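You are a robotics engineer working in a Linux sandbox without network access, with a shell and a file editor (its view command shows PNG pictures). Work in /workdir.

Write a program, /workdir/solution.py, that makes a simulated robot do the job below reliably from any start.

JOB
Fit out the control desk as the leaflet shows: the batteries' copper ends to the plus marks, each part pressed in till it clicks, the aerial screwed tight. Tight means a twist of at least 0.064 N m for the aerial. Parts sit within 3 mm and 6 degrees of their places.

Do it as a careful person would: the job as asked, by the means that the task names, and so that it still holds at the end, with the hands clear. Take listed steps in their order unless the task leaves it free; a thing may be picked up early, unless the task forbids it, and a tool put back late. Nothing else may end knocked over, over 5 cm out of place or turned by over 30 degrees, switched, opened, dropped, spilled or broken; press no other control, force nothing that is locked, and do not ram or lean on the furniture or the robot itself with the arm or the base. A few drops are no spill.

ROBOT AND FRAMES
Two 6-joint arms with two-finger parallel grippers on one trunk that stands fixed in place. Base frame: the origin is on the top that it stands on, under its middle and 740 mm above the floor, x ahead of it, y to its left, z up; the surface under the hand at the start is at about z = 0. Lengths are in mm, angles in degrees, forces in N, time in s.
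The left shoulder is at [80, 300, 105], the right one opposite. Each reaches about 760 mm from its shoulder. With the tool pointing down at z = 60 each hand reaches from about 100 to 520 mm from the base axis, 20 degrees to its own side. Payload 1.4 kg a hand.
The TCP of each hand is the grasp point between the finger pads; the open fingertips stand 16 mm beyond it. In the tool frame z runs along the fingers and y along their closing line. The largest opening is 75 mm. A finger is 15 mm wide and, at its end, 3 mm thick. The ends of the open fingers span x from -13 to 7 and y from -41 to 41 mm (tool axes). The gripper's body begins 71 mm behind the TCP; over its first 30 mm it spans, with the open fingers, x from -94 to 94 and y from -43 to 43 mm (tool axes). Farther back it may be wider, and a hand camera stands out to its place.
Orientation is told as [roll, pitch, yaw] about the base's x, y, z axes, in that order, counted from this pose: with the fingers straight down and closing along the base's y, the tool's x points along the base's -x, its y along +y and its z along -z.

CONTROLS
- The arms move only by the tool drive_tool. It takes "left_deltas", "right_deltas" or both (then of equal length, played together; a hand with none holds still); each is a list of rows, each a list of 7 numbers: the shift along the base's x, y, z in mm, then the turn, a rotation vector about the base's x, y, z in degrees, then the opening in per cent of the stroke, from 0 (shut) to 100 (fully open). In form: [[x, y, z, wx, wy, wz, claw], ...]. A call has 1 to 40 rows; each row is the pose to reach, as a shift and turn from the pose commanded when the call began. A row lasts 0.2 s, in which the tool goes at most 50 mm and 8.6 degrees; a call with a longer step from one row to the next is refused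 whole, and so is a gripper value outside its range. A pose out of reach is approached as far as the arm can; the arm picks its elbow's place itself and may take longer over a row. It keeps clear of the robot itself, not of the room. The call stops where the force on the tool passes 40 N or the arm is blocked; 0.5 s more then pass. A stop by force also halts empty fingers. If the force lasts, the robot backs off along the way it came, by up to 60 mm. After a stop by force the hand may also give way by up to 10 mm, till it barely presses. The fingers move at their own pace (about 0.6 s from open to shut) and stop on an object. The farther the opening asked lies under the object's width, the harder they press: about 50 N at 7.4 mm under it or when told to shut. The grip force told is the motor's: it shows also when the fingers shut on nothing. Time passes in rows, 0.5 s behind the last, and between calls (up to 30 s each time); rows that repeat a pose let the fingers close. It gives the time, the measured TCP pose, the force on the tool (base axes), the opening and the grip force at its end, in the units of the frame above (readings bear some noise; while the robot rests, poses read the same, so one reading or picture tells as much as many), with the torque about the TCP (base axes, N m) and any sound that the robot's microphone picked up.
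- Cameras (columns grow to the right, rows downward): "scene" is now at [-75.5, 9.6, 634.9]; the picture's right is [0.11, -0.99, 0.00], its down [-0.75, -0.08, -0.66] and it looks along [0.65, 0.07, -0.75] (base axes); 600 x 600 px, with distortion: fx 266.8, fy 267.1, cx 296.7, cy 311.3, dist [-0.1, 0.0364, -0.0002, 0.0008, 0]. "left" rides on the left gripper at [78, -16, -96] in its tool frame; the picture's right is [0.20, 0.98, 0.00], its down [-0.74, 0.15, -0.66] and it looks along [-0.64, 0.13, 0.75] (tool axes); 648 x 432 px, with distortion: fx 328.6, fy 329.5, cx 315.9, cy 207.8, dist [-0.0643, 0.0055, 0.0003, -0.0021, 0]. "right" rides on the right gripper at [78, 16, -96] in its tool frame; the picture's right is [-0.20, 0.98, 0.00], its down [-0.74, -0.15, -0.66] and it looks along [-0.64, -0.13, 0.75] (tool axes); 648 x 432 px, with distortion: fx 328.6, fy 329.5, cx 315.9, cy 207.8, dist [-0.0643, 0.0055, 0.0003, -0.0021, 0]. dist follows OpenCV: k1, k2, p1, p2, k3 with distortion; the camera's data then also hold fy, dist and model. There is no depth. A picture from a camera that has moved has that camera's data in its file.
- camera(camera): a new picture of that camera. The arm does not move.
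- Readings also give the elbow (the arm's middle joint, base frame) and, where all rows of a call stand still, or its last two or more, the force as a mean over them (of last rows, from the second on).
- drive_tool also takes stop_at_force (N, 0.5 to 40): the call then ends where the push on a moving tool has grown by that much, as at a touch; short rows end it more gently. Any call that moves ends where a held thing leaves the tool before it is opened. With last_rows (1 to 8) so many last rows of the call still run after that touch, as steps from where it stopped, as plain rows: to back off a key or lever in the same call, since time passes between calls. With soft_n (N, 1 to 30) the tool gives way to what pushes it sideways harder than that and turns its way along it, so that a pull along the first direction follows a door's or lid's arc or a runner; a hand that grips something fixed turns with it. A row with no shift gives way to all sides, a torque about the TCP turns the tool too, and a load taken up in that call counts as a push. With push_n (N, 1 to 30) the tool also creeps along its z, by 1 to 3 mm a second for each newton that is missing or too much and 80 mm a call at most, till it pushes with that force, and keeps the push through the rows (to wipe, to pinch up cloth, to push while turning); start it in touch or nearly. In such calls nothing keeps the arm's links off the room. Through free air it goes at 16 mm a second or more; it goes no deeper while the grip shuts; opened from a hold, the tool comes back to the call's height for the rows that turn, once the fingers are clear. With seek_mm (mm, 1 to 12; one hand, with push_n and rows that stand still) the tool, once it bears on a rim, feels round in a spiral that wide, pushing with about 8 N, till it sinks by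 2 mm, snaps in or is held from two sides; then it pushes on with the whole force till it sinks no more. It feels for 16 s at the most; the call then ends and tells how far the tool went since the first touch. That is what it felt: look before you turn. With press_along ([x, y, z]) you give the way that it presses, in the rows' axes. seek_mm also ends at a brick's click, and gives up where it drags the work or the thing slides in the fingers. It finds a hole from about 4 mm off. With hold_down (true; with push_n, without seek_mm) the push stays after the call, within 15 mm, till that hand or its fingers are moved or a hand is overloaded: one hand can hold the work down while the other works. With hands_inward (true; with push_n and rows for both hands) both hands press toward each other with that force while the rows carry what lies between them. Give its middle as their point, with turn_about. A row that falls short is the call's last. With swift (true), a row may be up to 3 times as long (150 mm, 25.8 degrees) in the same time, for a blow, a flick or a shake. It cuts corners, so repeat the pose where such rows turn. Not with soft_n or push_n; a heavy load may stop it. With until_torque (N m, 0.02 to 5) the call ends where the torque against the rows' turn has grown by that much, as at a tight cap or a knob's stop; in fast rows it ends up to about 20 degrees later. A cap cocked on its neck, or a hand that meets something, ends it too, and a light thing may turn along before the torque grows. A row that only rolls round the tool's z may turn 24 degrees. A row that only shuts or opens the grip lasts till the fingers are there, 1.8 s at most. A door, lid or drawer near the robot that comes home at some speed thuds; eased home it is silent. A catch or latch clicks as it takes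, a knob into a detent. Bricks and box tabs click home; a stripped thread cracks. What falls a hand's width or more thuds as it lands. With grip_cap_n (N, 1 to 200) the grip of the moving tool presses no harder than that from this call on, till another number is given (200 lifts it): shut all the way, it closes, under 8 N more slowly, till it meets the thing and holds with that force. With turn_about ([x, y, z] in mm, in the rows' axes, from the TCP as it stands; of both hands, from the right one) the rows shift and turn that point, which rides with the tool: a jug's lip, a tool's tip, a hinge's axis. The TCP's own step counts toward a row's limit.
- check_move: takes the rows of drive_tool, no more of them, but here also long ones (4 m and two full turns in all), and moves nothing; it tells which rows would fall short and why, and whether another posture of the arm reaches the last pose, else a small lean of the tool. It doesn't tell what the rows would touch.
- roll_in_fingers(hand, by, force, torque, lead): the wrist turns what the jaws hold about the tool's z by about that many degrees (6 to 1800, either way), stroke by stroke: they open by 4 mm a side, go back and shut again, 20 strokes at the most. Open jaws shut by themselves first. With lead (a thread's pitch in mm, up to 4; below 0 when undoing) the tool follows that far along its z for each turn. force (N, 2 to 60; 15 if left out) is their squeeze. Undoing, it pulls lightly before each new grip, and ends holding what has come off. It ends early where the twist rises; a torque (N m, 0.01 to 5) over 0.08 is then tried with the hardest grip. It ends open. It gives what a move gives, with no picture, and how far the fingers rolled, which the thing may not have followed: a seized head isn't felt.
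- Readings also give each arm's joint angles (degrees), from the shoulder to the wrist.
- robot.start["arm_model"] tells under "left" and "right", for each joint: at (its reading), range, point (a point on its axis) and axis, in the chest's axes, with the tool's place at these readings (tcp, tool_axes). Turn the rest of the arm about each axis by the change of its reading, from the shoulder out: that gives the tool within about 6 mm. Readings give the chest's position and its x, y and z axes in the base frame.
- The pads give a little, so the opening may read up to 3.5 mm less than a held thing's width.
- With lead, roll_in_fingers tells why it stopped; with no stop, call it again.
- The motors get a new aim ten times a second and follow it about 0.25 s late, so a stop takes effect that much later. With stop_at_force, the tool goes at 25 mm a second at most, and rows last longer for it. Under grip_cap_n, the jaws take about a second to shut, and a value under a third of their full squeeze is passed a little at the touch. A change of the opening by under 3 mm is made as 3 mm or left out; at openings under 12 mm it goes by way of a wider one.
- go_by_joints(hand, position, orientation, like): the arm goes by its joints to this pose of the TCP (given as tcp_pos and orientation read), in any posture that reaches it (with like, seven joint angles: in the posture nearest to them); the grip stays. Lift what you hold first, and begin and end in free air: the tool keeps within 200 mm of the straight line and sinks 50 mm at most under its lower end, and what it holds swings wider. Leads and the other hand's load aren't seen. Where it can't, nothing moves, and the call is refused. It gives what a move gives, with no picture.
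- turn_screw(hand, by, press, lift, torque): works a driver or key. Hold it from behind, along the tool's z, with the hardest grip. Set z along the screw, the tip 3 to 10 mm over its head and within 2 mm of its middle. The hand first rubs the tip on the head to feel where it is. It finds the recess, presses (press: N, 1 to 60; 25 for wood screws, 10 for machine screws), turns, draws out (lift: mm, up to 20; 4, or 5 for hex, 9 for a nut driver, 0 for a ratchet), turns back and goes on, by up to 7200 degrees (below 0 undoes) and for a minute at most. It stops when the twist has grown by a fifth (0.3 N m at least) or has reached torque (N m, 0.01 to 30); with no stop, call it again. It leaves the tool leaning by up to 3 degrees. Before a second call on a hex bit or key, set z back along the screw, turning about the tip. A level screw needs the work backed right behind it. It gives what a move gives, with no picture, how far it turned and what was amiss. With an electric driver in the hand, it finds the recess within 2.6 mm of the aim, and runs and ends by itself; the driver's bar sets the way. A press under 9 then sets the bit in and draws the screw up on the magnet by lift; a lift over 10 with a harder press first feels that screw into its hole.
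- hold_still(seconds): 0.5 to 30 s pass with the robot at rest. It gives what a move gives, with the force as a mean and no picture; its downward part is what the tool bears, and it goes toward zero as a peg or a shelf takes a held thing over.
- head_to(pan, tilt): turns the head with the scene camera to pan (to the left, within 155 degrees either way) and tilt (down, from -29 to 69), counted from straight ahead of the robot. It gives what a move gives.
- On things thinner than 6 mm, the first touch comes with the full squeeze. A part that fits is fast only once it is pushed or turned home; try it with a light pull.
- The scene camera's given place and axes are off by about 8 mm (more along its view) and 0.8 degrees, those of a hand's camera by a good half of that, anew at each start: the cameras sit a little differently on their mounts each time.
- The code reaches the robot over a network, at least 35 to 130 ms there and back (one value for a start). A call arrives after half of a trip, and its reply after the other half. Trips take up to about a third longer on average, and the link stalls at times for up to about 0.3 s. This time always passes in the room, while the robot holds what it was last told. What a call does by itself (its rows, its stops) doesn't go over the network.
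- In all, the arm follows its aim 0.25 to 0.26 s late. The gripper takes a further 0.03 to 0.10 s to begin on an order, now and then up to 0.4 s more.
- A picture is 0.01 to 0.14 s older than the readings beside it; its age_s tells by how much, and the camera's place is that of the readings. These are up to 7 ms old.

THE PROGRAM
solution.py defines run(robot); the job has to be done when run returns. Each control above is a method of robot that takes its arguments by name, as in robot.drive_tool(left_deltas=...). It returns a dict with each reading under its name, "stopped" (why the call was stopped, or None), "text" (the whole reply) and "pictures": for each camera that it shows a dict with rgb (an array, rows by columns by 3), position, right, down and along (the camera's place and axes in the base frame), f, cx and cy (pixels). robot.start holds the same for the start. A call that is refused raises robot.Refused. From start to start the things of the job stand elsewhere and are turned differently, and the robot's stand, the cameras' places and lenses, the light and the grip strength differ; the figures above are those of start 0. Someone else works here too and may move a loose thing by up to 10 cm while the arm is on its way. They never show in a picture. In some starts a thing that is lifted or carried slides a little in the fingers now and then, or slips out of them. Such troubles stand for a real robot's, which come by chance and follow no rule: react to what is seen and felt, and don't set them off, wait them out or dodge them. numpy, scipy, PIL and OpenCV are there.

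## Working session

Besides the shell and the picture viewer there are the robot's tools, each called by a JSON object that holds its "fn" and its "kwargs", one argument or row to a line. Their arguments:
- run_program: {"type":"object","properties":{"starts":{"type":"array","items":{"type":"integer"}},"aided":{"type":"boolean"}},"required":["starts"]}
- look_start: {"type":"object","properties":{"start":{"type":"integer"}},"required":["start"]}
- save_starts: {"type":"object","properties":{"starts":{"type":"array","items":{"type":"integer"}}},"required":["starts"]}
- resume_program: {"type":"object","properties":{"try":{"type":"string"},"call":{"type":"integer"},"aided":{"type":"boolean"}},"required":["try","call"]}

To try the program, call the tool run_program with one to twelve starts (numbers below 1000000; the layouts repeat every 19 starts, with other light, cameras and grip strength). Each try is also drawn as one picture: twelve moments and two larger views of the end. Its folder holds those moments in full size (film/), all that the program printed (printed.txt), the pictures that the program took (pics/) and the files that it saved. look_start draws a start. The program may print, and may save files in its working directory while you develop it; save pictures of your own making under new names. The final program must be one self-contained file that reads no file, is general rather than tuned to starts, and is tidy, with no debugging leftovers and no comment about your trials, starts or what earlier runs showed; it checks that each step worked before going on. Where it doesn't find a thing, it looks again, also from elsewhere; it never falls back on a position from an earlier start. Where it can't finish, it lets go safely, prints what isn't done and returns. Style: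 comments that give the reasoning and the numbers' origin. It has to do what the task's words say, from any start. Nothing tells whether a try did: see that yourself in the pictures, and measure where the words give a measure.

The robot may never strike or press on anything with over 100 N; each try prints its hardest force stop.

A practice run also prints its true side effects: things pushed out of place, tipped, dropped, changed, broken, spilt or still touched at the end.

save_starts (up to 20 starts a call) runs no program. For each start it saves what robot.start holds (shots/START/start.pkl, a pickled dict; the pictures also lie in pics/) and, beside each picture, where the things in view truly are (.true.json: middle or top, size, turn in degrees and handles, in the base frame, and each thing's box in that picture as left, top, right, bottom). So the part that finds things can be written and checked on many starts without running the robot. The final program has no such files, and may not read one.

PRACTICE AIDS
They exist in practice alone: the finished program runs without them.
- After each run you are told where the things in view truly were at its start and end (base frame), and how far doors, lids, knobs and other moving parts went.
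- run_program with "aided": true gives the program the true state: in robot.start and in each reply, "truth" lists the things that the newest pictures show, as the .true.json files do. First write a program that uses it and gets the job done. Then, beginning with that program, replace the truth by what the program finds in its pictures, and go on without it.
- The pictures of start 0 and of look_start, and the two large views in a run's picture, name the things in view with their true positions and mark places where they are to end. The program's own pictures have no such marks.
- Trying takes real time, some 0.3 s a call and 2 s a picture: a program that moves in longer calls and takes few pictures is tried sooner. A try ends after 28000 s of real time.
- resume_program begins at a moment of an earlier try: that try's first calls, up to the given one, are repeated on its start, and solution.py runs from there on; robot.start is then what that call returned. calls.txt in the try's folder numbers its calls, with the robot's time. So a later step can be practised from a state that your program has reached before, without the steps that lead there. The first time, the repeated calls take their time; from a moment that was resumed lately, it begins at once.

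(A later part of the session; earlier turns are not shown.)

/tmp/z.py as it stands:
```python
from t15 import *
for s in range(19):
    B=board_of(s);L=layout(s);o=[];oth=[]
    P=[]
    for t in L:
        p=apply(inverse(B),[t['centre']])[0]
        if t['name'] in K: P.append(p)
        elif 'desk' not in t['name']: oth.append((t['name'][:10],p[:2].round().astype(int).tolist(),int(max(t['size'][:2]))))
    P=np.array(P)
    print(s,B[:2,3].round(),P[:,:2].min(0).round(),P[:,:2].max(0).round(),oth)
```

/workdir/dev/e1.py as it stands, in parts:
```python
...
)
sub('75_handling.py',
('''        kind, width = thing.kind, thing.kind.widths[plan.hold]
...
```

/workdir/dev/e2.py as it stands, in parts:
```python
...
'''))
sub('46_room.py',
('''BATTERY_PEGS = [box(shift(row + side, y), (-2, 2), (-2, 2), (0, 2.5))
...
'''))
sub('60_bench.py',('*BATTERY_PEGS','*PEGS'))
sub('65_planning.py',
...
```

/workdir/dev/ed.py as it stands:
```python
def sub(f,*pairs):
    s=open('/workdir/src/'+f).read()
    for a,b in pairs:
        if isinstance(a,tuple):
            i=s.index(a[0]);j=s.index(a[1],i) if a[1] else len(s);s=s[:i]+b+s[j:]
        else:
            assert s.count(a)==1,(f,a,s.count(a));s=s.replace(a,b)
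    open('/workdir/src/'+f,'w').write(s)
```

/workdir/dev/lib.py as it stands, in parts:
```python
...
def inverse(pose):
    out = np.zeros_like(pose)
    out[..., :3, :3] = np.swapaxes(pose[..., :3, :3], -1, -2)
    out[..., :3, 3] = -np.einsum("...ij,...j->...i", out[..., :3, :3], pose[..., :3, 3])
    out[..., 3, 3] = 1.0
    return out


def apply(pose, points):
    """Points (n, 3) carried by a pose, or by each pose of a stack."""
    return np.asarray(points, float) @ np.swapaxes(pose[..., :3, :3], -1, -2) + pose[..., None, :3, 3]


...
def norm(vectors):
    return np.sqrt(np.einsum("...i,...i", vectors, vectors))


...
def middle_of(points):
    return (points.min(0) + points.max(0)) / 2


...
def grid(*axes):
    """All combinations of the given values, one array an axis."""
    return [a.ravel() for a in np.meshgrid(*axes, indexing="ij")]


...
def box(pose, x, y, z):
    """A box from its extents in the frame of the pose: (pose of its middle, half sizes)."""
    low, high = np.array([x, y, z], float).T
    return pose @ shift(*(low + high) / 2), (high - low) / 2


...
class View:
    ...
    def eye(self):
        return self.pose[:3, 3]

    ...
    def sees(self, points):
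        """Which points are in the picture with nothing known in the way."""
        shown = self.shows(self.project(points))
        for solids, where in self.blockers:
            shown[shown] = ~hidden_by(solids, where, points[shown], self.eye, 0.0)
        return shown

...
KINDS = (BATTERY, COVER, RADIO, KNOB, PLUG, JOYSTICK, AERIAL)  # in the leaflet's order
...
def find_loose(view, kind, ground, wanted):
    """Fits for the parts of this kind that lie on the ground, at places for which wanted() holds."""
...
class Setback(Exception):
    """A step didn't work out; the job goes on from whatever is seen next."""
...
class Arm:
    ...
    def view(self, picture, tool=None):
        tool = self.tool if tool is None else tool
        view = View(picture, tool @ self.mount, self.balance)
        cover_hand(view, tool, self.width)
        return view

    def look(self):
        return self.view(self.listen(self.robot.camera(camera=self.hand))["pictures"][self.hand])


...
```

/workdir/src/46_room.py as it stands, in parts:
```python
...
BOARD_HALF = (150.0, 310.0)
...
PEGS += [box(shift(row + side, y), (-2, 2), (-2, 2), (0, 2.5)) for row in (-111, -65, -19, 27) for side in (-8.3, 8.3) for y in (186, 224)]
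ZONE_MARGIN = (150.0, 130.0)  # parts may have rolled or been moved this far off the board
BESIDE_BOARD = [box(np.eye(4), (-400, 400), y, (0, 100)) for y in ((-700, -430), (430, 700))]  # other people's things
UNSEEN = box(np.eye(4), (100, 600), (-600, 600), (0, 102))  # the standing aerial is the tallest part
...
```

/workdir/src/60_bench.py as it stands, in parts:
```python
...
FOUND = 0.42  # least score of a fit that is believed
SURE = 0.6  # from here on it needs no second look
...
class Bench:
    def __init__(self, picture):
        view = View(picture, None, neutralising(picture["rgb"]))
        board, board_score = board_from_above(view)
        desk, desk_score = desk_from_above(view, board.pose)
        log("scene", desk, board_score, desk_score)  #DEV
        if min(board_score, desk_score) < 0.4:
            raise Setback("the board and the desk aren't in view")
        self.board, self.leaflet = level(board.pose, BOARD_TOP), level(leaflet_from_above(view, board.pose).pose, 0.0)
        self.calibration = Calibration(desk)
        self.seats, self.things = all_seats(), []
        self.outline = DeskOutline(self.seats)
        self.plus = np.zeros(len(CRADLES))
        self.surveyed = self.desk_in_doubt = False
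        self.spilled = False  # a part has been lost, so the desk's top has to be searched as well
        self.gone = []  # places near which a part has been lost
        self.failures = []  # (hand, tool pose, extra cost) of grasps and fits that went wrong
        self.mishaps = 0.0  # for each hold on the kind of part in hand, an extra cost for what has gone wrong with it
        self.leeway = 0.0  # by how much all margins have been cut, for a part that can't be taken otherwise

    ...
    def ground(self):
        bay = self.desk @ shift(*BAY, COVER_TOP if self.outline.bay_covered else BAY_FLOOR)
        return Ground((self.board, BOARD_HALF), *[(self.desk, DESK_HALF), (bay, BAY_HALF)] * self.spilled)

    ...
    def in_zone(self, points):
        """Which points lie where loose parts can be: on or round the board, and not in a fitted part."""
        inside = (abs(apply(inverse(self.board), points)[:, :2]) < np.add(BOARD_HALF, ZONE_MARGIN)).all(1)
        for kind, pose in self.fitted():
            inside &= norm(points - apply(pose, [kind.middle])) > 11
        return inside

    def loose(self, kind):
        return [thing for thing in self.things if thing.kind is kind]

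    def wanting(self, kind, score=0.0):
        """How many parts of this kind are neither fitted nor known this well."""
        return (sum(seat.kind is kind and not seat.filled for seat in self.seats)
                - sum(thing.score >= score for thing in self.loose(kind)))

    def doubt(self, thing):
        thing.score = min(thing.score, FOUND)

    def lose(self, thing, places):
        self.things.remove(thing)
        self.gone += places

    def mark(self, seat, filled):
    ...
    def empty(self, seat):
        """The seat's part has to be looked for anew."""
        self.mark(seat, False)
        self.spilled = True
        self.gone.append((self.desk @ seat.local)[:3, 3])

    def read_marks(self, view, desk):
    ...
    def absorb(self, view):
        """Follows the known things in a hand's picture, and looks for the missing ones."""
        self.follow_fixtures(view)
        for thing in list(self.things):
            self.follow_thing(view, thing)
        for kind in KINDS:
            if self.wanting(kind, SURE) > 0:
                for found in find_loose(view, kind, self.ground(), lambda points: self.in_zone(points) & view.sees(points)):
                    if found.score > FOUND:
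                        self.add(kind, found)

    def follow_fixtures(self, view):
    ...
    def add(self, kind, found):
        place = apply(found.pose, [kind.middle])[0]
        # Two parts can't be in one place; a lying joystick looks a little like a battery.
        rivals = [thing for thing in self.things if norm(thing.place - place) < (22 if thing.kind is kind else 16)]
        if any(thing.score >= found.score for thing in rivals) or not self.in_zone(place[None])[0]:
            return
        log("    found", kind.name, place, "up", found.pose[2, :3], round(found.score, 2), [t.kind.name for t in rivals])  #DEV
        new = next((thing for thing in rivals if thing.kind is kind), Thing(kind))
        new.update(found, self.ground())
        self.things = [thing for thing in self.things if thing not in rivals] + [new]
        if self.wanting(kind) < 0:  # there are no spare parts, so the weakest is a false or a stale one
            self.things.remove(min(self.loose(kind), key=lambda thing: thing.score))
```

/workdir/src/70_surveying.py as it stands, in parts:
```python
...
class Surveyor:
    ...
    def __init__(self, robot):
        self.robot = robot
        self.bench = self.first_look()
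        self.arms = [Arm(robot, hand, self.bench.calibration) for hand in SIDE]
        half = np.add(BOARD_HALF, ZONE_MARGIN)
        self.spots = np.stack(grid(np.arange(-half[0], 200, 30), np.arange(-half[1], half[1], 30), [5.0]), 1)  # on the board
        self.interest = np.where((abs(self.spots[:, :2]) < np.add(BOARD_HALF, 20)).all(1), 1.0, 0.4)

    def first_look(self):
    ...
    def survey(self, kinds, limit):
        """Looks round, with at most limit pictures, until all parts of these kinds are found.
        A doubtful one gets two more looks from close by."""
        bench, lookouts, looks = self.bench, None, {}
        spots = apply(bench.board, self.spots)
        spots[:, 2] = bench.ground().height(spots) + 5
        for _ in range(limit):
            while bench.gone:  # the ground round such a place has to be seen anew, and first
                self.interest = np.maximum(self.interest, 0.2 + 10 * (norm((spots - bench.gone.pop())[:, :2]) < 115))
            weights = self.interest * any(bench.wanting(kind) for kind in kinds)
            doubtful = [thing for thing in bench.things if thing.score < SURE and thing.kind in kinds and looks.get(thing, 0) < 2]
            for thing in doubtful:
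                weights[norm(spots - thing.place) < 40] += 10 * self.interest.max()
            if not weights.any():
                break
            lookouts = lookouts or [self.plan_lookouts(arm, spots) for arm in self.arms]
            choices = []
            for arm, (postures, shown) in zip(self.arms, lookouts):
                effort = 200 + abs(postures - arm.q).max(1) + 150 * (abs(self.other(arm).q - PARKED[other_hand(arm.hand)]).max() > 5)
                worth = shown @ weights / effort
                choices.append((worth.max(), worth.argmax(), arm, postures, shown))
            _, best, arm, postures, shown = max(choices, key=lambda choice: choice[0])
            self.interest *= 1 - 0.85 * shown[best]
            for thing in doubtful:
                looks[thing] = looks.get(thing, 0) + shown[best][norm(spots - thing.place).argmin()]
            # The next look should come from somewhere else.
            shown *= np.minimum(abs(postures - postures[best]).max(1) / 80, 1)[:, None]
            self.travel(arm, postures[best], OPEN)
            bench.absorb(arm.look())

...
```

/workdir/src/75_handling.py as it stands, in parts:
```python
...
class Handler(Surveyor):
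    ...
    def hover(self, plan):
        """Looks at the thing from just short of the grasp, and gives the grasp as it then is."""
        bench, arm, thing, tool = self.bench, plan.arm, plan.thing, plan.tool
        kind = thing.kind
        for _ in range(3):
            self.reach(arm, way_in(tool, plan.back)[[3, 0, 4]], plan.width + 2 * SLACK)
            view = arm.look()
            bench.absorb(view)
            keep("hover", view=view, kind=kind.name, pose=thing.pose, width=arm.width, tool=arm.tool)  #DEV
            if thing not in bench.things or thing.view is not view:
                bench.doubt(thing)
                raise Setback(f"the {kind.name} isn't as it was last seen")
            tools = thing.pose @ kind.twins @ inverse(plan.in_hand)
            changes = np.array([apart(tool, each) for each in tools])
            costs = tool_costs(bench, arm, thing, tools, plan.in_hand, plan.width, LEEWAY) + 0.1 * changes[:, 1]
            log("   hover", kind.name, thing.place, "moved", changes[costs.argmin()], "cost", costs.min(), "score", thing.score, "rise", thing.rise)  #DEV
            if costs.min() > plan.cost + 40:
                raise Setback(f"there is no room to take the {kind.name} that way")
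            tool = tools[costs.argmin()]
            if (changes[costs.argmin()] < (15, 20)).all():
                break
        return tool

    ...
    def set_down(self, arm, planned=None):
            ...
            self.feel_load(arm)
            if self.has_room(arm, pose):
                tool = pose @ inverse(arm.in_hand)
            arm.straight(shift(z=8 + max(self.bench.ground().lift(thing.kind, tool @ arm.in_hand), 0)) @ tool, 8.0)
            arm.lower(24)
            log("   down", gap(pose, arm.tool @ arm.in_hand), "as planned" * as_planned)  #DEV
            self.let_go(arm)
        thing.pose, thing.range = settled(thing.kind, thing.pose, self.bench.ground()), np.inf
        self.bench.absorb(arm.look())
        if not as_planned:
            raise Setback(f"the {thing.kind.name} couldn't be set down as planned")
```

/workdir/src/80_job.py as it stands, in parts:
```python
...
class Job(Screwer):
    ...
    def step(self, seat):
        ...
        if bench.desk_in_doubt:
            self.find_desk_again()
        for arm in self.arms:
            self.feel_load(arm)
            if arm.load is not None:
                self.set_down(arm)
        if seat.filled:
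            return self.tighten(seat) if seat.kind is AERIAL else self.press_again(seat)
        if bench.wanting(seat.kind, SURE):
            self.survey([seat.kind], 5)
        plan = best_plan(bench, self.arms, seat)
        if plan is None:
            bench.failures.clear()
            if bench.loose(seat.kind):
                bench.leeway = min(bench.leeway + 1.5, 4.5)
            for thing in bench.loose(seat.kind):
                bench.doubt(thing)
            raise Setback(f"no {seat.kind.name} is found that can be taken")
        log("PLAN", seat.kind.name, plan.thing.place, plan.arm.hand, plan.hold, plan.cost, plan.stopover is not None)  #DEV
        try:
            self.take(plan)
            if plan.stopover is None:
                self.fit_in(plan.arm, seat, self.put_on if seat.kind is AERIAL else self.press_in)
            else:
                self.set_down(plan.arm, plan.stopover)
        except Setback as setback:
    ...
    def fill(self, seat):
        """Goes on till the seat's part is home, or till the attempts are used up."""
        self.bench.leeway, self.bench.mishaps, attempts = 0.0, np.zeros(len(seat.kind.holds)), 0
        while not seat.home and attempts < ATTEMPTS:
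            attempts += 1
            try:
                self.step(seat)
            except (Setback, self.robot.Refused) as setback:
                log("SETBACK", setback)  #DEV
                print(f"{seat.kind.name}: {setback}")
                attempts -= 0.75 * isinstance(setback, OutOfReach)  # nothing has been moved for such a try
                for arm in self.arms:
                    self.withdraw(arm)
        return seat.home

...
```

```bash
cd /workdir/dev; sed -i "s/int(max(t\['size'\]\[:2\]))/int(max(t.get('size',[0,0])[:2]))/" /tmp/z.py; PYTHONPATH=.:$PYTHONPATH python3 /tmp/z.py | cut -c1-330
```

```text
0 [318.  38.] [-120. -277.] [134. 279.] [('teal t-shi', [-16, -499], 0), ('radio boar', [0, 0], 620), ('duster', [-46, 525], 0)]
1 [270.  40.] [-108. -288.] [147. 293.] [('teal t-shi', [-27, -501], 0), ('radio boar', [0, 0], 620), ('duster', [-39, 524], 0)]
2 [320.  90.] [ -98. -309.] [130. 278.] [('teal t-shi', [-27, -501], 0), ('radio boar', [0, 0], 620), ('duster', [-39, 524], 0)]
3 [270. -10.] [-147. -262.] [117. 278.] [('teal t-shi', [-27, -501], 0), ('duster', [-39, 524], 0), ('radio boar', [0, 0], 620)]
4 [320. -60.] [-216. -318.] [ 95. 368.] [('duster', [-39, 524], 0), ('radio boar', [0, 0], 620), ('teal t-shi', [-27, -501], 0)]
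5 [270. -60.] [-142. -282.] [129. 299.] [('duster', [-39, 524], 0), ('radio boar', [0, 0], 620), ('teal t-shi', [-27, -501], 0)]
6 [320. -10.] [-175. -279.] [142. 278.] [('teal t-shi', [-27, -501], 0), ('duster', [-39, 524], 0), ('radio boar', [0, 0], 620)]
7 [320.  40.] [-121. -306.] [110. 287.] [('teal t-shi', [-27, -501], 0), ('radio boar', [0, 0], 620), ('duster', [-39, 524], 0)]
8 [320.  40.] [-195. -293.] [147. 293.] [('teal t-shi', [-27, -501], 0), ('radio boar', [0, 0], 620), ('duster', [-39, 524], 0)]
9 [320.  40.] [-159. -277.] [113. 281.] [('teal t-shi', [-27, -501], 0), ('radio boar', [0, 0], 620), ('duster', [-39, 524], 0)]
10 [320.  40.] [-115. -285.] [130. 278.] [('teal t-shi', [-27, -501], 0), ('radio boar', [0, 0], 620), ('duster', [-39, 524], 0)]
11 [320. 140.] [-136. -261.] [131. 278.] [('teal t-shi', [-27, -501], 0), ('radio boar', [0, 0], 620), ('duster', [-39, 524], 0)]
12 [320.  40.] [-260. -300.] [119. 278.] [('teal t-shi', [-27, -501], 0), ('radio boar', [0, 0], 620), ('duster', [-39, 524], 0)]
13 [320. -60.] [-253. -250.] [129. 278.] [('duster', [-39, 524], 0), ('radio boar', [0, 0], 620), ('teal t-shi', [-27, -501], 0)]
14 [270. -60.] [-137. -304.] [133. 278.] [('duster', [-39, 524], 0), ('radio boar', [0, 0], 620), ('teal t-shi', [-27, -501], 0)]
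15 [320.  40.] [-124. -303.] [181. 280.] [('teal t-shi', [-27, -501], 0), ('radio boar', [0, 0], 620), ('duster', [-39, 524], 0)]
16 [320. 140.] [-193. -298.] [148. 331.] [('teal t-shi', [-27, -501], 0), ('radio boar', [0, 0], 620), ('duster', [-39, 524], 0)]
17 [317.  41.] [-108. -314.] [ 82. 280.] [('teal t-shi', [-33, -502], 0), ('radio boar', [0, 0], 620), ('duster', [-27, 524], 0)]
18 [315. -58.] [-208. -280.] [125. 278.] [('duster', [-34, 522], 0), ('radio boar', [0, 0], 620), ('teal t-shi', [-22, -503], 0)]
```

```bash
cd /workdir; cat src/47_parts.py; sed -n 214,216p runs/024_start108/dev.txt; grep -n "cover" runs/024_start109/dev.txt | cut -c1-200 | head -50
```

```text
# ---------------------------------------------------------------------------
# The parts. Each has its own frame, with z up as it sits on the desk. Outlines were
# fitted to hand-camera pictures from several sides; they are true to about 0.2 mm.
# ---------------------------------------------------------------------------

STILL = np.eye(4)
PAD_X = -1.0  # the middle of the pads near the tips


def grasp(point, yaw, tilt, reach):
    """The tool's pose on a part, closing on point; the tips end reach beyond it."""
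    return shift(*point) @ rot_z(yaw) @ rot_y(tilt) @ TOOL_DOWN @ shift(-PAD_X, 0, reach - TIP)


def grasps(points, yaws, tilts, reaches, width):
    return [(grasp(*choice), width) for choice in itertools.product(points, yaws, tilts, reaches)]


def endwise(length, tilts=(0,)):
    """The grasps that take a lying part by its top and its foot."""
    return [(shift(z=length / 2) @ rot_x(90) @ tool, width) for tool, width in grasps([(0, 0, 0)], (0, 180), tilts, (4.0,), length)]


def spread_out(points, spacing):
    """Some of the points, such that none of the others is farther than spacing from one."""
    chosen, distance = [], norm(points - points.mean(0)) + spacing
    while distance.max() > spacing:
        chosen.append(points[distance.argmax()])
        distance = np.minimum(distance, norm(points - chosen[-1])) if len(chosen) > 1 else norm(points - chosen[0])
    return np.array(chosen)


class Kind:
    """What is known of one kind of part.

    solids: the first has the colour that is looked for first. bulk: its boxes, for keeping clear.
    rests: the ways it can lie on level ground, the usual ones first. steady: which of them to set it down in.
    twins: turns that leave it the same for gripping and fitting.
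    holds: (tool pose, width) of the grasps with which it can be fitted. spare: those that only serve to move it.
    held: which edges to go by when it is in the fingers, as for a Shape.
    lip: the height of a foot that isn't part of its outline.
    sight: between which angles to the vertical the camera should look at it for fitting. From low down it can't place the socket.
    """

    def __init__(self, name, solids, bulk, rests, twins, holds, spare=(), creases=False, held=None, lip=0.0, steady=(0, 1),
                 sight=(0, 60)):
        self.name, self.bulk, self.twins, self.lip, self.sight = name, bulk, np.array(twins), lip, sight
        self.shape, self.held, self.colour = Shape(solids, creases), Shape(solids, **{"creases": creases, **(held or {})}), solids[0].colour
        self.mark = np.concatenate([solid.corners for solid in solids if solid.colour == self.colour])
        self.middle = middle_of(self.shape.corners)
        self.centre = np.average([middle_of(solid.corners) for solid in solids], 0, [solid.volume for solid in solids])  # of mass
        self.rests = [rest @ shift(*-self.middle) for rest in rests]
        self.rests = [shift(z=lip - apply(rest, self.shape.corners)[:, 2].min()) @ rest for rest in self.rests]
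        self.steady = [rest for order, rest in enumerate(self.rests) if order in steady]
        self.holds, self.widths = (np.array(column) for column in zip(*holds, *spare))
        self.fitting = len(holds)
        self.rims = np.concatenate([solid.samples[::2, 0] for solid in solids])
        self.skin = spread_out(np.concatenate([solid.samples[:, 0] for solid in solids]), 7.0)
        self.spheres = np.c_[self.skin, np.ones(len(self.skin))]
        self.fill = [(solid.colour, spread_out(0.7 * solid.samples[:, 0] + 0.3 * solid.corners.mean(0), 5.0))
                     for solid in solids]


def lying(solid):
    return Solid(apply(rot_y(90), solid.corners), solid.colour)


ALL_ROUND = rot_z(np.arange(0, 360, 15))
SQUARE = (0, 90, 180, 270)
FROM_BELOW = (125, -125, 140, -140, 180)  # the tilts that take a part which stands on its head


def either_way(*angles):
    return sorted({sign * angle for angle in angles for sign in (1, -1)}, key=abs)


BATTERY = Kind(
    "battery",
    [lying(lathed([(7.9, 6.8), (23.2, 6.8), (23.7, 6.3)], "copper")), lying(lathed([(-25, 6.3), (-24.5, 6.8), (7.9, 6.8)], "dark"))],
    [drum(rot_y(90), 7, (-25, 25))], [STILL], rot_x([0, 8, -8, 16, -16]),
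    grasps([(0, 0, 0)], (0, 180), either_way(0, 12, 24), (4.0,), 14.0),
    spare=grasps([(0, 0, 0)], (90, 270), either_way(0, 20, 40), (3.0,), 50.0)
    + grasps([(-18, 0, 0), (18, 0, 0)], (0, 180), either_way(0, 20, 40), (3.0,), 14.0))
COVER = Kind(
    "battery cover",
    [block((-62, 62), (-42, 42), (6.2, 9), "slate"), block((-21.7, 21.7), (-6.5, 6.5), (9, 21.8), "slate")],
    [box(STILL, (-62, 62), (-42, 42), (0, 9)), box(STILL, (-22, 22), (-6.5, 6.5), (9, 22))], [STILL], rot_z([0, 180]),
    grasps([(0, 0, 17)], (0, 180), either_way(0, 12, 24), (4.5,), 13.0),
    spare=grasps([(0, 0, 17)], (90, 270), either_way(0, 20, 40), (4.0,), 43.4), creases=True, lip=6.2)
RADIO = Kind(
    "radio module",
    [chamfered((-21.6, 21.6), (-10.6, 10.6), (0, 34), 2.2, 0.7, "blue"), chamfered((-15, -9), (5, 15.1), (0, 33.7), 2.0, 0, "blue")],
    [box(STILL, (-21.6, 21.6), (-10.6, 10.6), (0, 34)), box(STILL, (-15, -9), (10, 15.1), (0, 34))],
    [STILL, rot_x(90), rot_y(-8.4) @ rot_x(-90), rot_y(90), rot_y(-90), rot_x(180)], [STILL],
    grasps([(0, 0, 26)], (90, 270), either_way(0, 18, 35, 45, 55), (6.0,), 43.2)
    + grasps([(0, 0, 17)], (90, 270), either_way(70, 90, 110), (5.0,), 43.2)
    + grasps([(6, 0, 26)], (0,), either_way(0, 15), (8.0,), 21.2) + grasps([(11, 0, 26)], (180,), either_way(0, 15), (8.0,), 21.2),
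    spare=grasps([(0, 0, 10)], (90, 270), FROM_BELOW, (6.0,), 43.2) + endwise(34.0, either_way(90, 125, 135, 145)),
    creases=True, held={"lid": True})
KNOB = Kind(
    "trim knob",
    [lathed([(3, 11.8), (16.6, 11.8), (19, 10.7)], "green"), lathed([(0, 13.1), (2.4, 13.1), (4, 11.8)], "green")],
    [drum(STILL, 12, (0, 19))], [STILL, rot_x(95), rot_x(180)], ALL_ROUND,
    grasps([(0, 0, 12)], (0,), either_way(0, 15, 30, 45, 55, 90), (6.0,), 23.6),
    spare=grasps([(0, 0, 7)], (0,), FROM_BELOW, (5.0,), 26.2), held={"lid": True})
PLUG = Kind(
    "arming plug",
    [lathed([(16, 7), (30, 7)], "red"), lathed([(28.6, 7), (30.2, 8.5), (34.8, 8.5), (35.8, 7.7)], "red"),
     lathed([(13, 8.95), (16.2, 8.95)], "red"), lathed([(-0.2, 3.3), (0.8, 4.3), (13, 4.3)], "gold")],
    [drum(STILL, 9, (13, 36)), drum(STILL, 4.3, (0, 13))], [STILL, rot_x(91), rot_x(180)], ALL_ROUND,
    grasps([(0, 0, 32)], (0,), either_way(0, 15, 30), (8.0,), 17.2)
    + grasps([(0, 0, 32)], (0,), either_way(45, 55, 70, 90, 110), (4.5,), 17.2),
    spare=grasps([(0, 0, 15)], (0,), either_way(60, 90, 120, 140), (4.0,), 17.9) + endwise(36.0),
    held={"lid": True}, steady=(1,), sight=(33, 72))  # it stays upright only in its stand; from above its cap hides its pin
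JOYSTICK = Kind(
    "joystick module",
    [lathed([(44.2, 4), (46.2, 7.9), (53.5, 7.9), (56, 5.4)], "orange"), chamfered((-15.6, 15.6), (-15.6, 15.6), (0, 24.5), 1.5, 0, "dark"),
     lathed([(24.5, 11), (28.5, 8.3), (31, 3.5)], "dark")],
    [box(STILL, (-15.6, 15.6), (-15.6, 15.6), (0, 24.5)), drum(STILL, 8, (24.5, 56))], [STILL, rot_x(90)], rot_z(SQUARE),
    grasps([(0, 0, 23)], (0,), either_way(0, 15), (4.5,), 31.2)
    + grasps([(0, 0, 17)], (0,), either_way(30, 40, 50, 60, 75, 90, 110), (7.0,), 31.2),
    spare=endwise(56.0), held={"creases": True})
AERIAL = Kind(
    "aerial",
    [lathed([(0, 8.1), (0.9, 8.9), (14, 8.9)], "gold"), lathed([(14, 7), (30.8, 6.9), (35.8, 5)], "dark"),
     lathed([(30.8, 5.05), (88, 3.95), (92, 2.4)], "dark")],
    [drum(STILL, 9, (0, 31)), drum(STILL, 5, (31, 92))], [STILL, rot_x(93.6)], ALL_ROUND,
    grasps([(0, 0, 27)], (0,), (0,), (4.0,), 14.0),  # only from straight above can it be felt onto its stud
    spare=grasps([(0, 0, 25)], (0,), either_way(40, 45, 50, 70, 90), (4.0,), 14.0)
    + grasps([(0, 0, 44)], (0,), either_way(70, 90), (2.5,), 9.6),
    held={"span": (2, np.inf)})  # the shiny nut's foot mirrors the desk
KINDS = (BATTERY, COVER, RADIO, KNOB, PLUG, JOYSTICK, AERIAL)  # in the leaflet's order


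class Seat:
    """A part's place on the desk. depth: how far above it the part meets its socket."""

    def __init__(self, kind, place, height, depth):
        self.kind, self.local, self.depth = kind, shift(*place, height), depth
        self.filled = False  # its part is in the socket
        self.home = False  # and has clicked, or is tight
        self.presses = 0  # how often it has been gripped and pressed anew


def all_seats():
    return ([Seat(BATTERY, place, -13, 10) for place in CRADLES]
            + [Seat(COVER, BAY, -6.2, 6.2), Seat(RADIO, RADIO_POCKET, -14, 14), Seat(KNOB, TRIM_SHAFT, 2.5, 11.5),
               Seat(PLUG, KEY_HOLE, -13, 13)]
            + [Seat(JOYSTICK, place, -14, 14) for place in STICK_POCKETS] + [Seat(AERIAL, AERIAL_STUD, 3, 8)])
    found battery [ 432.7 -176.    13.6] up [-0.  0.  1.] 0.45 []
  #144 drive r 21r [  -3.1   22.   -13.7   11.9   -8.3 -163.9  100. ] t 321.2 [ 261.6 -215.1  143.7] [  4.3  11.3 -31.2] [-2.2 -0.8 -1.3] 75.0
  #145 drive r 8r [ 74.7 -12.4  15.9   6.4  14.5 -60.9 100. ] t 323.4 [ 336.1 -226.8  160. ] [ -5.5  22.8 -95.4] [-3.8  1.  -2.6] 75.0
16:    found battery cover [454.5 -46.4  18.3] up [-0.1  0.2  1. ] 0.64 []
341:SETBACK no battery cover is found that can be taken
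352:SETBACK no battery cover is found that can be taken
358:    found battery cover [287.2 -74.5  56.8] up [-0.  0.  1.] 0.46 []
362:    doubt battery cover [287.2 -74.5  62.8] 0.05 0.1
368:SETBACK no battery cover is found that can be taken
381:SETBACK no battery cover is found that can be taken
384:    found battery cover [442.4  97.   27.9] up [0.2 0.1 1. ] 0.53 []
390:    found battery cover [206.3  18.9  66.9] up [0. 0. 1.] 0.48 []
393:    doubt battery cover [442.4  97.   29.8] 0.01 0.1
397:SETBACK no battery cover is found that can be taken
408:    found battery cover [ 376.1 -359.5   16.5] up [0. 0. 1.] 0.96 []
409:PLAN battery cover [ 376.1 -359.5   22.5] right 0 3.11 False
413:   hover battery cover [ 376.9 -361.6   24.5] moved [2.9 2.2] cost 0.9 score 0.96 rise -4.78
```

```bash
cd /workdir/dev; cp -r ../src /tmp/src_024b; cat > /tmp/e.py <<'E'
from ed import sub
sub('46_room.py',
('''ZONE_MARGIN = (150.0, 130.0)  # parts may have rolled or been moved this far off the board
BESIDE_BOARD = [box(np.eye(4), (-400, 400), y, (0, 100))''',
'''ZONE = np.array([(-410.0, -480.0), (300.0, 480.0)])  # where parts may have rolled or been moved to, from the table's edge on
SPOTS = np.stack(grid(np.arange(-400, 260, 30), np.arange(-465, 466, 30), [5.0]), 1)  # a raster for searching it
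BESIDE_BOARD = [box(np.eye(4), (-180, 400), y, (0, 100))'''))
sub('60_bench.py',
('''        self.gone = []  # places near which a part has been lost
''','''        beyond = (abs(SPOTS[:, :2]) - BOARD_HALF).max(1)
        self.interest = {kind: np.select([beyond < 20, beyond < 130], [1.0, 0.4], 0.15) for kind in KINDS}  # in a look at each spot
        self.demand = 0.0  # the score that ends the search for a part; it rises as fits turn out false
'''),
('''        inside = (abs(apply(inverse(self.board), points)[:, :2]) < np.add(BOARD_HALF, ZONE_MARGIN)).all(1)
''','''        inside = (abs(apply(inverse(self.board), points)[:, :2] - ZONE.mean(0)) < np.ptp(ZONE, axis=0) / 2).all(1)
'''),
('''    def lose(self, thing, places):
        self.things.remove(thing)
        self.gone += places
''','''    def distrust(self, things):
        """These were of no use, so they may be false ones, and the true ones have to be looked for."""
        self.demand = min(max(self.demand, 0.5) + 0.1, 0.9)
        for thing in things:
            self.doubt(thing)

    def miss(self, kind, places):
        """A part has been lost near these places. The ground has to be seen anew, and first round them."""
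        near = norm(apply(self.board, SPOTS)[:, None, :2] - np.array(places)[:, :2]).min(1) < 115
        self.interest[kind] = np.maximum(self.interest[kind], 0.2 + 10 * near)

    def lose(self, thing, places):
        self.things.remove(thing)
        self.miss(thing.kind, places)
'''),
('''        self.gone.append((self.desk @ seat.local)[:3, 3])
''','''        self.miss(seat.kind, [(self.desk @ seat.local)[:3, 3]])
'''),
('''        """Follows the known things in a hand's picture, and looks for the missing ones."""
''','''        """Follows the known things in a hand's picture, and looks for the missing ones. Gives the kinds that it looked for."""
'''),
('''        for kind in KINDS:
            if self.wanting(kind, SURE) > 0:
                for found in find_loose(view, kind, self.ground(), lambda points: self.in_zone(points) & view.sees(points)):
                    if found.score > FOUND:
                        self.add(kind, found)
''','''        sought = []
        for kind in KINDS:
            if self.wanting(kind, max(SURE, self.demand)) > 0:
                sought.append(kind)
                for found in find_loose(view, kind, self.ground(), lambda points: self.in_zone(points) & view.sees(points)):
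                    if found.score > FOUND:
                        self.add(kind, found)
        return sought
'''),
('''        place = apply(found.pose, [kind.middle])[0]
        # Two parts can't be in one place; a lying joystick looks a little like a battery.
        rivals = [thing for thing in self.things if norm(thing.place - place) < (22 if thing.kind is kind else 16)]
''','''        place, patch = apply(found.pose, [kind.middle, middle_of(kind.mark)])
        # Two parts can't be in one place or share a patch of colour; a joystick's cap looks a little like a battery's end.
        rivals = [thing for thing in self.things if norm(thing.place - place) < (22 if thing.kind is kind else 16)
                  or norm(apply(thing.pose, [middle_of(thing.kind.mark)])[0] - patch) < 12]
'''))
sub('70_surveying.py',
('''        half = np.add(BOARD_HALF, ZONE_MARGIN)
        self.spots = np.stack(grid(np.arange(-half[0], 200, 30), np.arange(-half[1], half[1], 30), [5.0]), 1)  # on the board
        self.interest = np.where((abs(self.spots[:, :2]) < np.add(BOARD_HALF, 20)).all(1), 1.0, 0.4)
''',''),
('apply(bench.board, self.spots)','apply(bench.board, SPOTS)'),
('''            while bench.gone:  # the ground round such a place has to be seen anew, and first
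                self.interest = np.maximum(self.interest, 0.2 + 10 * (norm((spots - bench.gone.pop())[:, :2]) < 115))
            weights = self.interest * any(bench.wanting(kind) for kind in kinds)
''','''            weights = np.max([bench.interest[kind] * (bench.wanting(kind, bench.demand) > 0) for kind in kinds], 0)
'''),
('''            for thing in doubtful:
                weights[norm(spots - thing.place) < 40] += 10 * self.interest.max()
''','''            urgent = 10 * weights.max() or 1.0
            for thing in doubtful:
                weights[norm(spots - thing.place) < 40] += urgent
'''),
('''            self.interest *= 1 - 0.85 * shown[best]
            for thing in doubtful:
                looks[thing] = looks.get(thing, 0) + shown[best][norm(spots - thing.place).argmin()]
''','''            seen = shown[best].copy()
            for thing in doubtful:
                looks[thing] = looks.get(thing, 0) + seen[norm(spots - thing.place).argmin()]
'''),
('''            bench.absorb(arm.look())

    def find_desk_again''','''            for kind in bench.absorb(arm.look()):
                bench.interest[kind] *= 1 - 0.85 * seen

    def find_desk_again'''))
sub('75_handling.py',
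('''                bench.doubt(thing)
                raise Setback(f"the {kind.name} isn't as it was last seen")''','''                bench.distrust([thing])
                raise Setback(f"the {kind.name} isn't as it was last seen")'''))
sub('80_job.py',
('''        if bench.wanting(seat.kind, SURE):
            self.survey([seat.kind], 5)
''','''        self.survey([seat.kind], 5)
'''),
('''            for thing in bench.loose(seat.kind):
                bench.doubt(thing)
''','''            bench.distrust(bench.loose(seat.kind))
'''),
('''        self.bench.leeway, self.bench.mishaps, attempts = 0.0, np.zeros(len(seat.kind.holds)), 0
''','''        self.bench.leeway = self.bench.demand = attempts = 0.0
        self.bench.mishaps = np.zeros(len(seat.kind.holds))
'''))
E
PYTHONPATH=.:$PYTHONPATH python3 /tmp/e.py; grep -n "gone\|ZONE_MARGIN\|self.spots" ../src/*; python3 build.py; grep -n "aim\|touch\|ease miss\|chance" ../runs/024_start102/dev.txt | cut -c1-170 | awk 'NR>=60' | head -120
```

```text
../src/60_bench.py:48:        self.mishaps = 0.0  # for each hold on the kind of part in hand, an extra cost for what has gone wrong with it
556:    ease miss [-0.4 -0.6 -0.9  0.1 -0.2 -0.3]
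565:   aim [-0.  0.  0.]
568:    ease miss [-1.   0.6 -0.   0.2 -0.  -0.1]
575:    ease miss [-0.3 -0.8  1.5 -0.2  0.3  0.3]
582:   touch [ 2.1 -0.2 10.9  0.5 -0.8 -0.5] of 13 z 84.23
583:   chance 0.15
586:   aim [ 0.4  0.1 -1.5]
589:    ease miss [-0.5  0.  -1.1 -0.   0.3  0.3]
596:    ease miss [ 0.6 -1.4 -2.5 -0.4  0.2 -0.3]
604:   touch [-0.1  2.4 12.7  1.  -0.4  0.2] of 13 z 86.07
605:   chance 0.0
608:   aim [ 0.3  0.  -0.9]
611:    ease miss [-0.7 -0.7  1.2 -0.3  0.4 -0.2]
618:    ease miss [ 0.3  0.7 -0.3  0.  -0.1 -0.2]
625:   touch [-2.3 -1.3 12.7  0.5  0.3  0.8] of 13 z 86.37
626:   chance 0.0
629:   aim [ 0.3  0.  -0.7]
632:    ease miss [-0.5  0.2 -2.5 -0.3  0.1 -0.3]
639:    ease miss [-0.2 -0.2 -0.8 -0.1 -0.1  0.2]
647:   touch [-1.1  0.8 12.7  0.1  0.2 -0. ] of 13 z 86.5
648:   chance 0.0
651:   aim [ 0.5 -0.1 -0.6]
654:    ease miss [-0.3 -0.4 -1.9 -0.2  0.3 -0.1]
661:    ease miss [ 0.1 -0.2 -1.5 -0.1 -0.1 -0.2]
668:   touch [-3.1 -0.3 12.7  0.1  1.4  0.9] of 13 z 86.3
669:   chance 0.0
672:   aim [ 0.5 -0.1 -0.6]
675:    ease miss [ 0.3  0.6  0.8 -0.  -0.3 -0.3]
682:    ease miss [-2.2 -0.2 -4.8 -0.5  0.4  0.4]
691:   touch [ 0.3  1.6 12.7  0.3 -0.2  0.4] of 13 z 86.17
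692:   chance 0.0
695:   aim [ 0.4 -0.4 -0.5]
698:    ease miss [ 0.6 -1.3 -2.2  0.   0.1 -0.2]
705:    ease miss [ 0.6  0.3 -0.3 -0.  -0.2  0. ]
712:   touch [-3.3 -0.8 12.8  0.5  0.1  0.9] of 13 z 86.1
713:   chance 0.0
743:    ease miss [-0.9 -0.1 -0.6 -0.1  0.2 -0.1]
753:   aim [-0.  0. -0.]
756:    ease miss [-0.6  0.3 -1.4 -0.2  0.2 -0.1]
763:    ease miss [ 1.2  0.2  0.6  0.1 -0.3 -0.3]
770:   touch [-0.3  2.7 10.1 -1.3 -0.9  0.3] of 13 z 81.36
771:   chance 0.42
792:    ease miss [ 0.9 -0.2  0.8 -0.3  0.1 -0.1]
820:    ease miss [ 1.5  0.5 -0.1  0.1 -0.  -0.2]
829:   aim [-0. -0.  0.]
832:    ease miss [ 1.3  0.5  0.9 -0.1 -0.1 -0. ]
839:    ease miss [ 0.1  0.6  0.2 -0.1  0.   0.1]
847:   touch [-0.2 -0.2  7.9 -0.2 -0.5 -0.1] of 14 z 75.23
848:   chance 0.96
869:    ease miss [ 0.1 -0.  -0.4  0.2  0.1  0. ]
901:    ease miss [ 0.1 -0.3 -0.4 -0.1  0.1 -0. ]
934:    ease miss [ 0.6 -0.3 -0.8 -0.1 -0.1  0. ]
943:   aim [-0.  0.  0.]
946:    ease miss [-0.9 -0.4  0.  -0.1  0.  -0. ]
953:    ease miss [ 0.7  0.8 -1.2  0.3 -0.1  0. ]
963:   touch [ 0.1 -0.3  9.3 -0.7  0.4  0.2] of 14 z 74.92
964:   chance 0.92
985:    ease miss [-0.2 -0.8 -1.  -0.1  0.1 -0.2]
994:   aim [ 2.4 -2.6  0. ]
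997:    ease miss [-0.6 -0.3 -0.4  0.2 -0.1 -0.1]
1004:    ease miss [ 0.   0.4 -0.3 -0.1  0.   0.3]
1015:   touch [ 0.5 -2.8  1.7 -3.4  3.1 -0.7] of 8 z 93.16
1018:   aim [-0.  -0.  -0.1]
1021:    ease miss [-1.2 -0.3 -1.4 -0.   0.2  0.4]
1028:    ease miss [-1.   0.1  1.7 -0.1  0.  -0.1]
1035:   touch [-0.1  0.9  7.1  0.5 -0.4  0.2] of 8 z 98.53
1038:   aim [-0.3 -0.8 -0.9]
1041:    ease miss [-0.4 -0.6  0.3 -0.3  0.2 -0.2]
1048:    ease miss [ 0.   0.4 -0.7  0.   0.1  0.3]
1056:   touch [-0.4  0.2  6.1 -0.1 -0.6 -0.3] of 8 z 97.79
1059:   aim [-0.4 -1.2 -1.4]
1062:    ease miss [ 0.4  0.6 -0.9 -0.1 -0.   0. ]
1069:    ease miss [-0.3 -0.7 -0.4 -0.1 -0.1 -0.1]
1078:   touch [ 0.4  0.7  2.3 -0.3  0.6 -0. ] of 8 z 93.33
1095:    ease miss [ 1.1  0.8 -0.4 -0.  -0.1 -0.1]
1097:    ease miss [ 0.8  0.2  1.3 -0.  -0.1 -0.2]
1106:    ease miss [-0.1 -0.6  0.9  0.1 -0.1 -0.3]
1115:    ease miss [ 0.2 -0.1 -0.3 -0.2 -0.1 -0.5]
1124:    ease miss [ 0.8 -1.  -0.9 -0.1 -0.1 -0.2]
1133:    ease miss [-0.4 -0.5 -0.1 -0.1 -0.1 -0.1]
1142:    ease miss [-0.1 -0.7 -0.2 -0.2 -0.1  0.1]
1151:    ease miss [ 0.6  0.5 -0.1 -0.1 -0.2 -0.1]
1160:    ease miss [ 1.2 -0.3  1.4 -0.1 -0.1 -0. ]
1169:    ease miss [ 0.8 -0.1 -0.2 -0.1 -0.1 -0.1]
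1178:    ease miss [ 0.8 -0.4  1.1 -0.1 -0.3 -0.1]
```

```bash
cd /workdir/dev; sed -n 606,670p ../runs/024_start102/dev.txt | cut -c1-190
```

```text
  #395 drive r 4r [13.1 16.  28.1  5.7 -4.2 -1.2  0. ] t 549.7 [356.7 106.4 101.4] [ 14.2 -56.1   0.9] [1.9 3.5 1.9] 16.7
  #396 drive r 3r [-0.3  1.5  8.6  0.4 -0.4  0.2  0. ] t 550.9 [356.3 105.7 103.3] [ 13.4 -55.9   1.5] [3.4 4.9 0.9] 16.7
   aim [ 0.3  0.  -0.9]
  #397 drive r 1r [ 0.6 -1.2  2.1 -0.3  0.3 -0.1  0. ] t 551.7 [357.4 104.8 106.2] [ 12.8 -55.6   1.9] [-1.2 -0.9 -1.3] 16.7
  #398 drive r 1r [ 0.3 -1.4  1.5 -0.3  0.3 -0.1  0. ] t 552.4 [358.2 103.9 106.4] [ 12.8 -55.7   1.9] [-1.1  0.5  0.3] 16.7
    ease miss [-0.7 -0.7  1.2 -0.3  0.4 -0.2]
  #399 pic 83 right
   desk [-1.5 -1.4  2.1  0.4  0.2  0.1] 0.87 56.71
   load [-0.3  0.   0.3  0.  -0.2 -0.1] support 0.93 w 16.7 moved
  #400 drive r 1r [ 0.1 -0.5 -1.4  0.   0.1  0.   0. ] t 553.8 [357.8 104.1 107.1] [ 12.9 -55.6   1.7] [0.8 1.4 0.7] 16.7
  #401 drive r 1r [ 0.4 -1.  -2.9 -0.   0.1  0.1  0. ] t 554.6 [357.6 102.8 104.9] [ 12.7 -55.6   1.9] [0.9 3.5 0.5] 16.7
  #402 drive r 1r [ 0.5 -0.4 -2.4  0.1  0.1  0.2  0. ] t 555.4 [358.1 101.7 102.4] [ 12.8 -55.4   2.2] [ 0.5  2.2 -0.3] 16.7
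    ease miss [ 0.3  0.7 -0.3  0.  -0.1 -0.2]
  #403 drive r 1r [ 0.   0.  -2.5  0.   0.   0.   0. ] t 556.1 [358.1 101.6 101.3] [ 13.1 -55.5   1.9] [ 0.6  1.9 -0.1] 16.7
  #404 drive r 1r [ 0.   0.  -2.5  0.   0.   0.   0. ] t 556.9 [358.6 102.5 101.1] [ 13.6 -55.7   1.5] [-0.1  1.4  0.1] 16.7
  #405 drive r 4r [-13.3 -16.1 -28.1  -5.7   4.2   1.2   0. ] t 558.3 [356.  101.2  99.4] [ 13.2 -55.    2.1] [0.7 1.8 4.1] 16.7
  #406 pic 84 right
   desk [-2.4 -0.6  0.3  0.1  0.4 -0.4] 0.83 51.35
   load [ 0.2  0.  -0.1  0.   0.1 -0. ] support 0.8 w 16.7 moved
   touch [-2.3 -1.3 12.7  0.5  0.3  0.8] of 13 z 86.37
   chance 0.0
  #407 drive r 4r [13.3 16.1 27.9  5.7 -4.2 -1.2  0. ] t 560.7 [357.9 100.9 101.1] [ 13.6 -55.3   1.5] [-0.3 -1.8  0.1] 16.7
  #408 drive r 3r [-0.7 -1.   8.   0.2 -0.1  0.   0. ] t 561.9 [357.7 100.3 102.8] [ 12.7 -55.    2.3] [-2.1 -4.9 -1.4] 16.7
   aim [ 0.3  0.  -0.7]
  #409 drive r 1r [ 0.3  1.3  2.5 -0.1 -0.1 -0.3  0. ] t 562.7 [357.2 102.  106.6] [ 12.9 -55.1   2. ] [-1.3 -0.7 -0.7] 16.7
  #410 drive r 1r [ 0.8  1.1  1.6 -0.2 -0.1 -0.5  0. ] t 563.4 [358.7 102.7 110.5] [ 12.9 -55.4   1.8] [-0.4 -0.7  0.2] 16.7
    ease miss [-0.5  0.2 -2.5 -0.3  0.1 -0.3]
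  #411 pic 85 right
   desk [-2.3  0.1  1.5  0.4  0.3 -0.1] 0.87 68.51
   load [-0.1  0.   0.1  0.  -0.1 -0. ] support 0.85 w 16.7 
  #412 drive r 1r [-0.3  0.4 -3.  -0.   0.  -0.   0. ] t 564.8 [358.9 102.8 109.9] [ 12.9 -55.4   1.8] [-0.7 -3.  -0.3] 16.7
  #413 drive r 1r [-0.6  0.6 -4.6 -0.   0.  -0.   0. ] t 565.5 [359.  103.8 106.5] [ 13.4 -55.4   1. ] [-0.8 -4.8 -1. ] 16.7
  #414 drive r 1r [-0.9  0.1 -4.3 -0.2  0.   0.2  0. ] t 566.3 [358.  104.  102.4] [ 13.  -55.3   1.5] [-0.6  0.4  1.5] 16.7
    ease miss [-0.2 -0.2 -0.8 -0.1 -0.1  0.2]
  #415 drive r 1r [ 0.   0.  -2.5  0.   0.   0.   0. ] t 567.1 [357.3 104.3 100.4] [ 13.  -55.4   1.5] [ 0.1 -0.6  0.9] 16.7
  #416 drive r 1r [ 0.   0.  -2.5  0.   0.   0.   0. ] t 567.8 [357.5 105.3 100.1] [ 13.6 -55.6   1. ] [ 0.5 -0.4  2.8] 16.7
  #417 drive r 1r [ 0.   0.  -2.5  0.   0.   0.   0. ] t 568.6 [358.7 105.9 100.4] [ 14.2 -55.9   0.4] [-2.4 -4.3  1.2] 16.7
  #418 drive r 4r [-13.1 -15.8 -21.   -5.6   4.2   1.2   0. ] t 570.0 [356.2 104.5  99.4] [ 12.8 -54.9   1.9] [1.3 0.5 3.8] 16.7
  #419 pic 86 right
   desk [-2.7 -0.1  0.3  0.2  0.5 -0. ] 0.86 51.01
   load [0. 0. 0. 0. 0. 0.] support 0.85 w 16.7 
   touch [-1.1  0.8 12.7  0.1  0.2 -0. ] of 13 z 86.5
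   chance 0.0
  #420 drive r 4r [13.1 15.8 28.3  5.6 -4.2 -1.2  0. ] t 573.2 [358.1 104.8 101.4] [ 12.9 -55.5   1.5] [0.4 2.1 1.9] 16.7
  #421 drive r 3r [0.9 0.4 8.3 0.2 0.  0.  0. ] t 574.4 [358.5 104.1 103.5] [ 12.1 -55.3   2.1] [-0.6 -2.  -0.8] 16.7
   aim [ 0.5 -0.1 -0.6]
  #422 drive r 1r [-0.5 -0.3  2.3  0.1  0.1  0.2  0. ] t 575.2 [357.8 103.9 103.9] [ 11.8 -55.2   2.4] [ 0.3 -0.2 -0.8] 16.7
  #423 drive r 1r [-0.3 -0.3  3.6  0.3  0.1  0.3  0. ] t 575.9 [357.8 103.9 110.1] [ 12.9 -55.5   1.9] [ 1.2  0.7 -0.5] 16.7
    ease miss [-0.3 -0.4 -1.9 -0.2  0.3 -0.1]
  #424 pic 87 right
   desk [-1.8 -1.1  2.1  0.5  0.2  0.1] 0.9 66.49
   load [-0.1  0.   0.   0.   0.  -0. ] support 0.87 w 16.7 moved
  #425 drive r 1r [ 0.1 -0.4 -2.5  0.  -0.   0.   0. ] t 577.6 [357.9 103.3 109. ] [ 12.9 -55.5   1.8] [1.  1.4 0.2] 16.7
  #426 drive r 1r [ 0.1 -0.3 -3.5  0.1 -0.   0.1  0. ] t 578.3 [357.5 102.9 105.1] [ 13.1 -55.3   2. ] [0.2 1.4 0.2] 16.7
  #427 drive r 1r [ 0.4 -0.4 -2.6  0.  -0.1 -0.1  0. ] t 579.1 [358.  102.7 104. ] [ 13.3 -55.4   1.8] [-0.8  2.9  1.9] 16.7
    ease miss [ 0.1 -0.2 -1.5 -0.1 -0.1 -0.2]
  #428 drive r 1r [ 0.   0.  -2.5  0.   0.   0.   0. ] t 579.9 [358.  103.2 103.3] [ 13.6 -55.5   1.5] [-0.2  1.8  0.9] 16.7
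  #429 drive r 1r [ 0.   0.  -2.5  0.   0.   0.   0. ] t 580.6 [358.2 103.6 102.3] [ 13.8 -55.6   1.3] [-0.8 -1.2  0.5] 16.7
  #430 drive r 4r [-13.2 -16.2 -27.6  -5.7   4.2   1.2   0. ] t 582.0 [355.5 102.8  99.3] [ 13.  -55.    2.3] [1.4 2.5 6. ] 16.7
  #431 pic 88 right
   desk [-2.4 -0.2 -0.   0.2  0.3 -0.3] 0.8 52.26
   load [ 0.5  0.1 -0.3  0.   1.  -0. ] support 0.77 w 16.7 moved
   touch [-3.1 -0.3 12.7  0.1  1.4  0.9] of 13 z 86.3
   chance 0.0
  #432 drive r 4r [13.2 16.2 26.8  5.7 -4.2 -1.2  0. ] t 585.2 [357.  103.1 101. ] [ 14.2 -55.6   1. ] [-0.3 -2.4  0.5] 16.7
```

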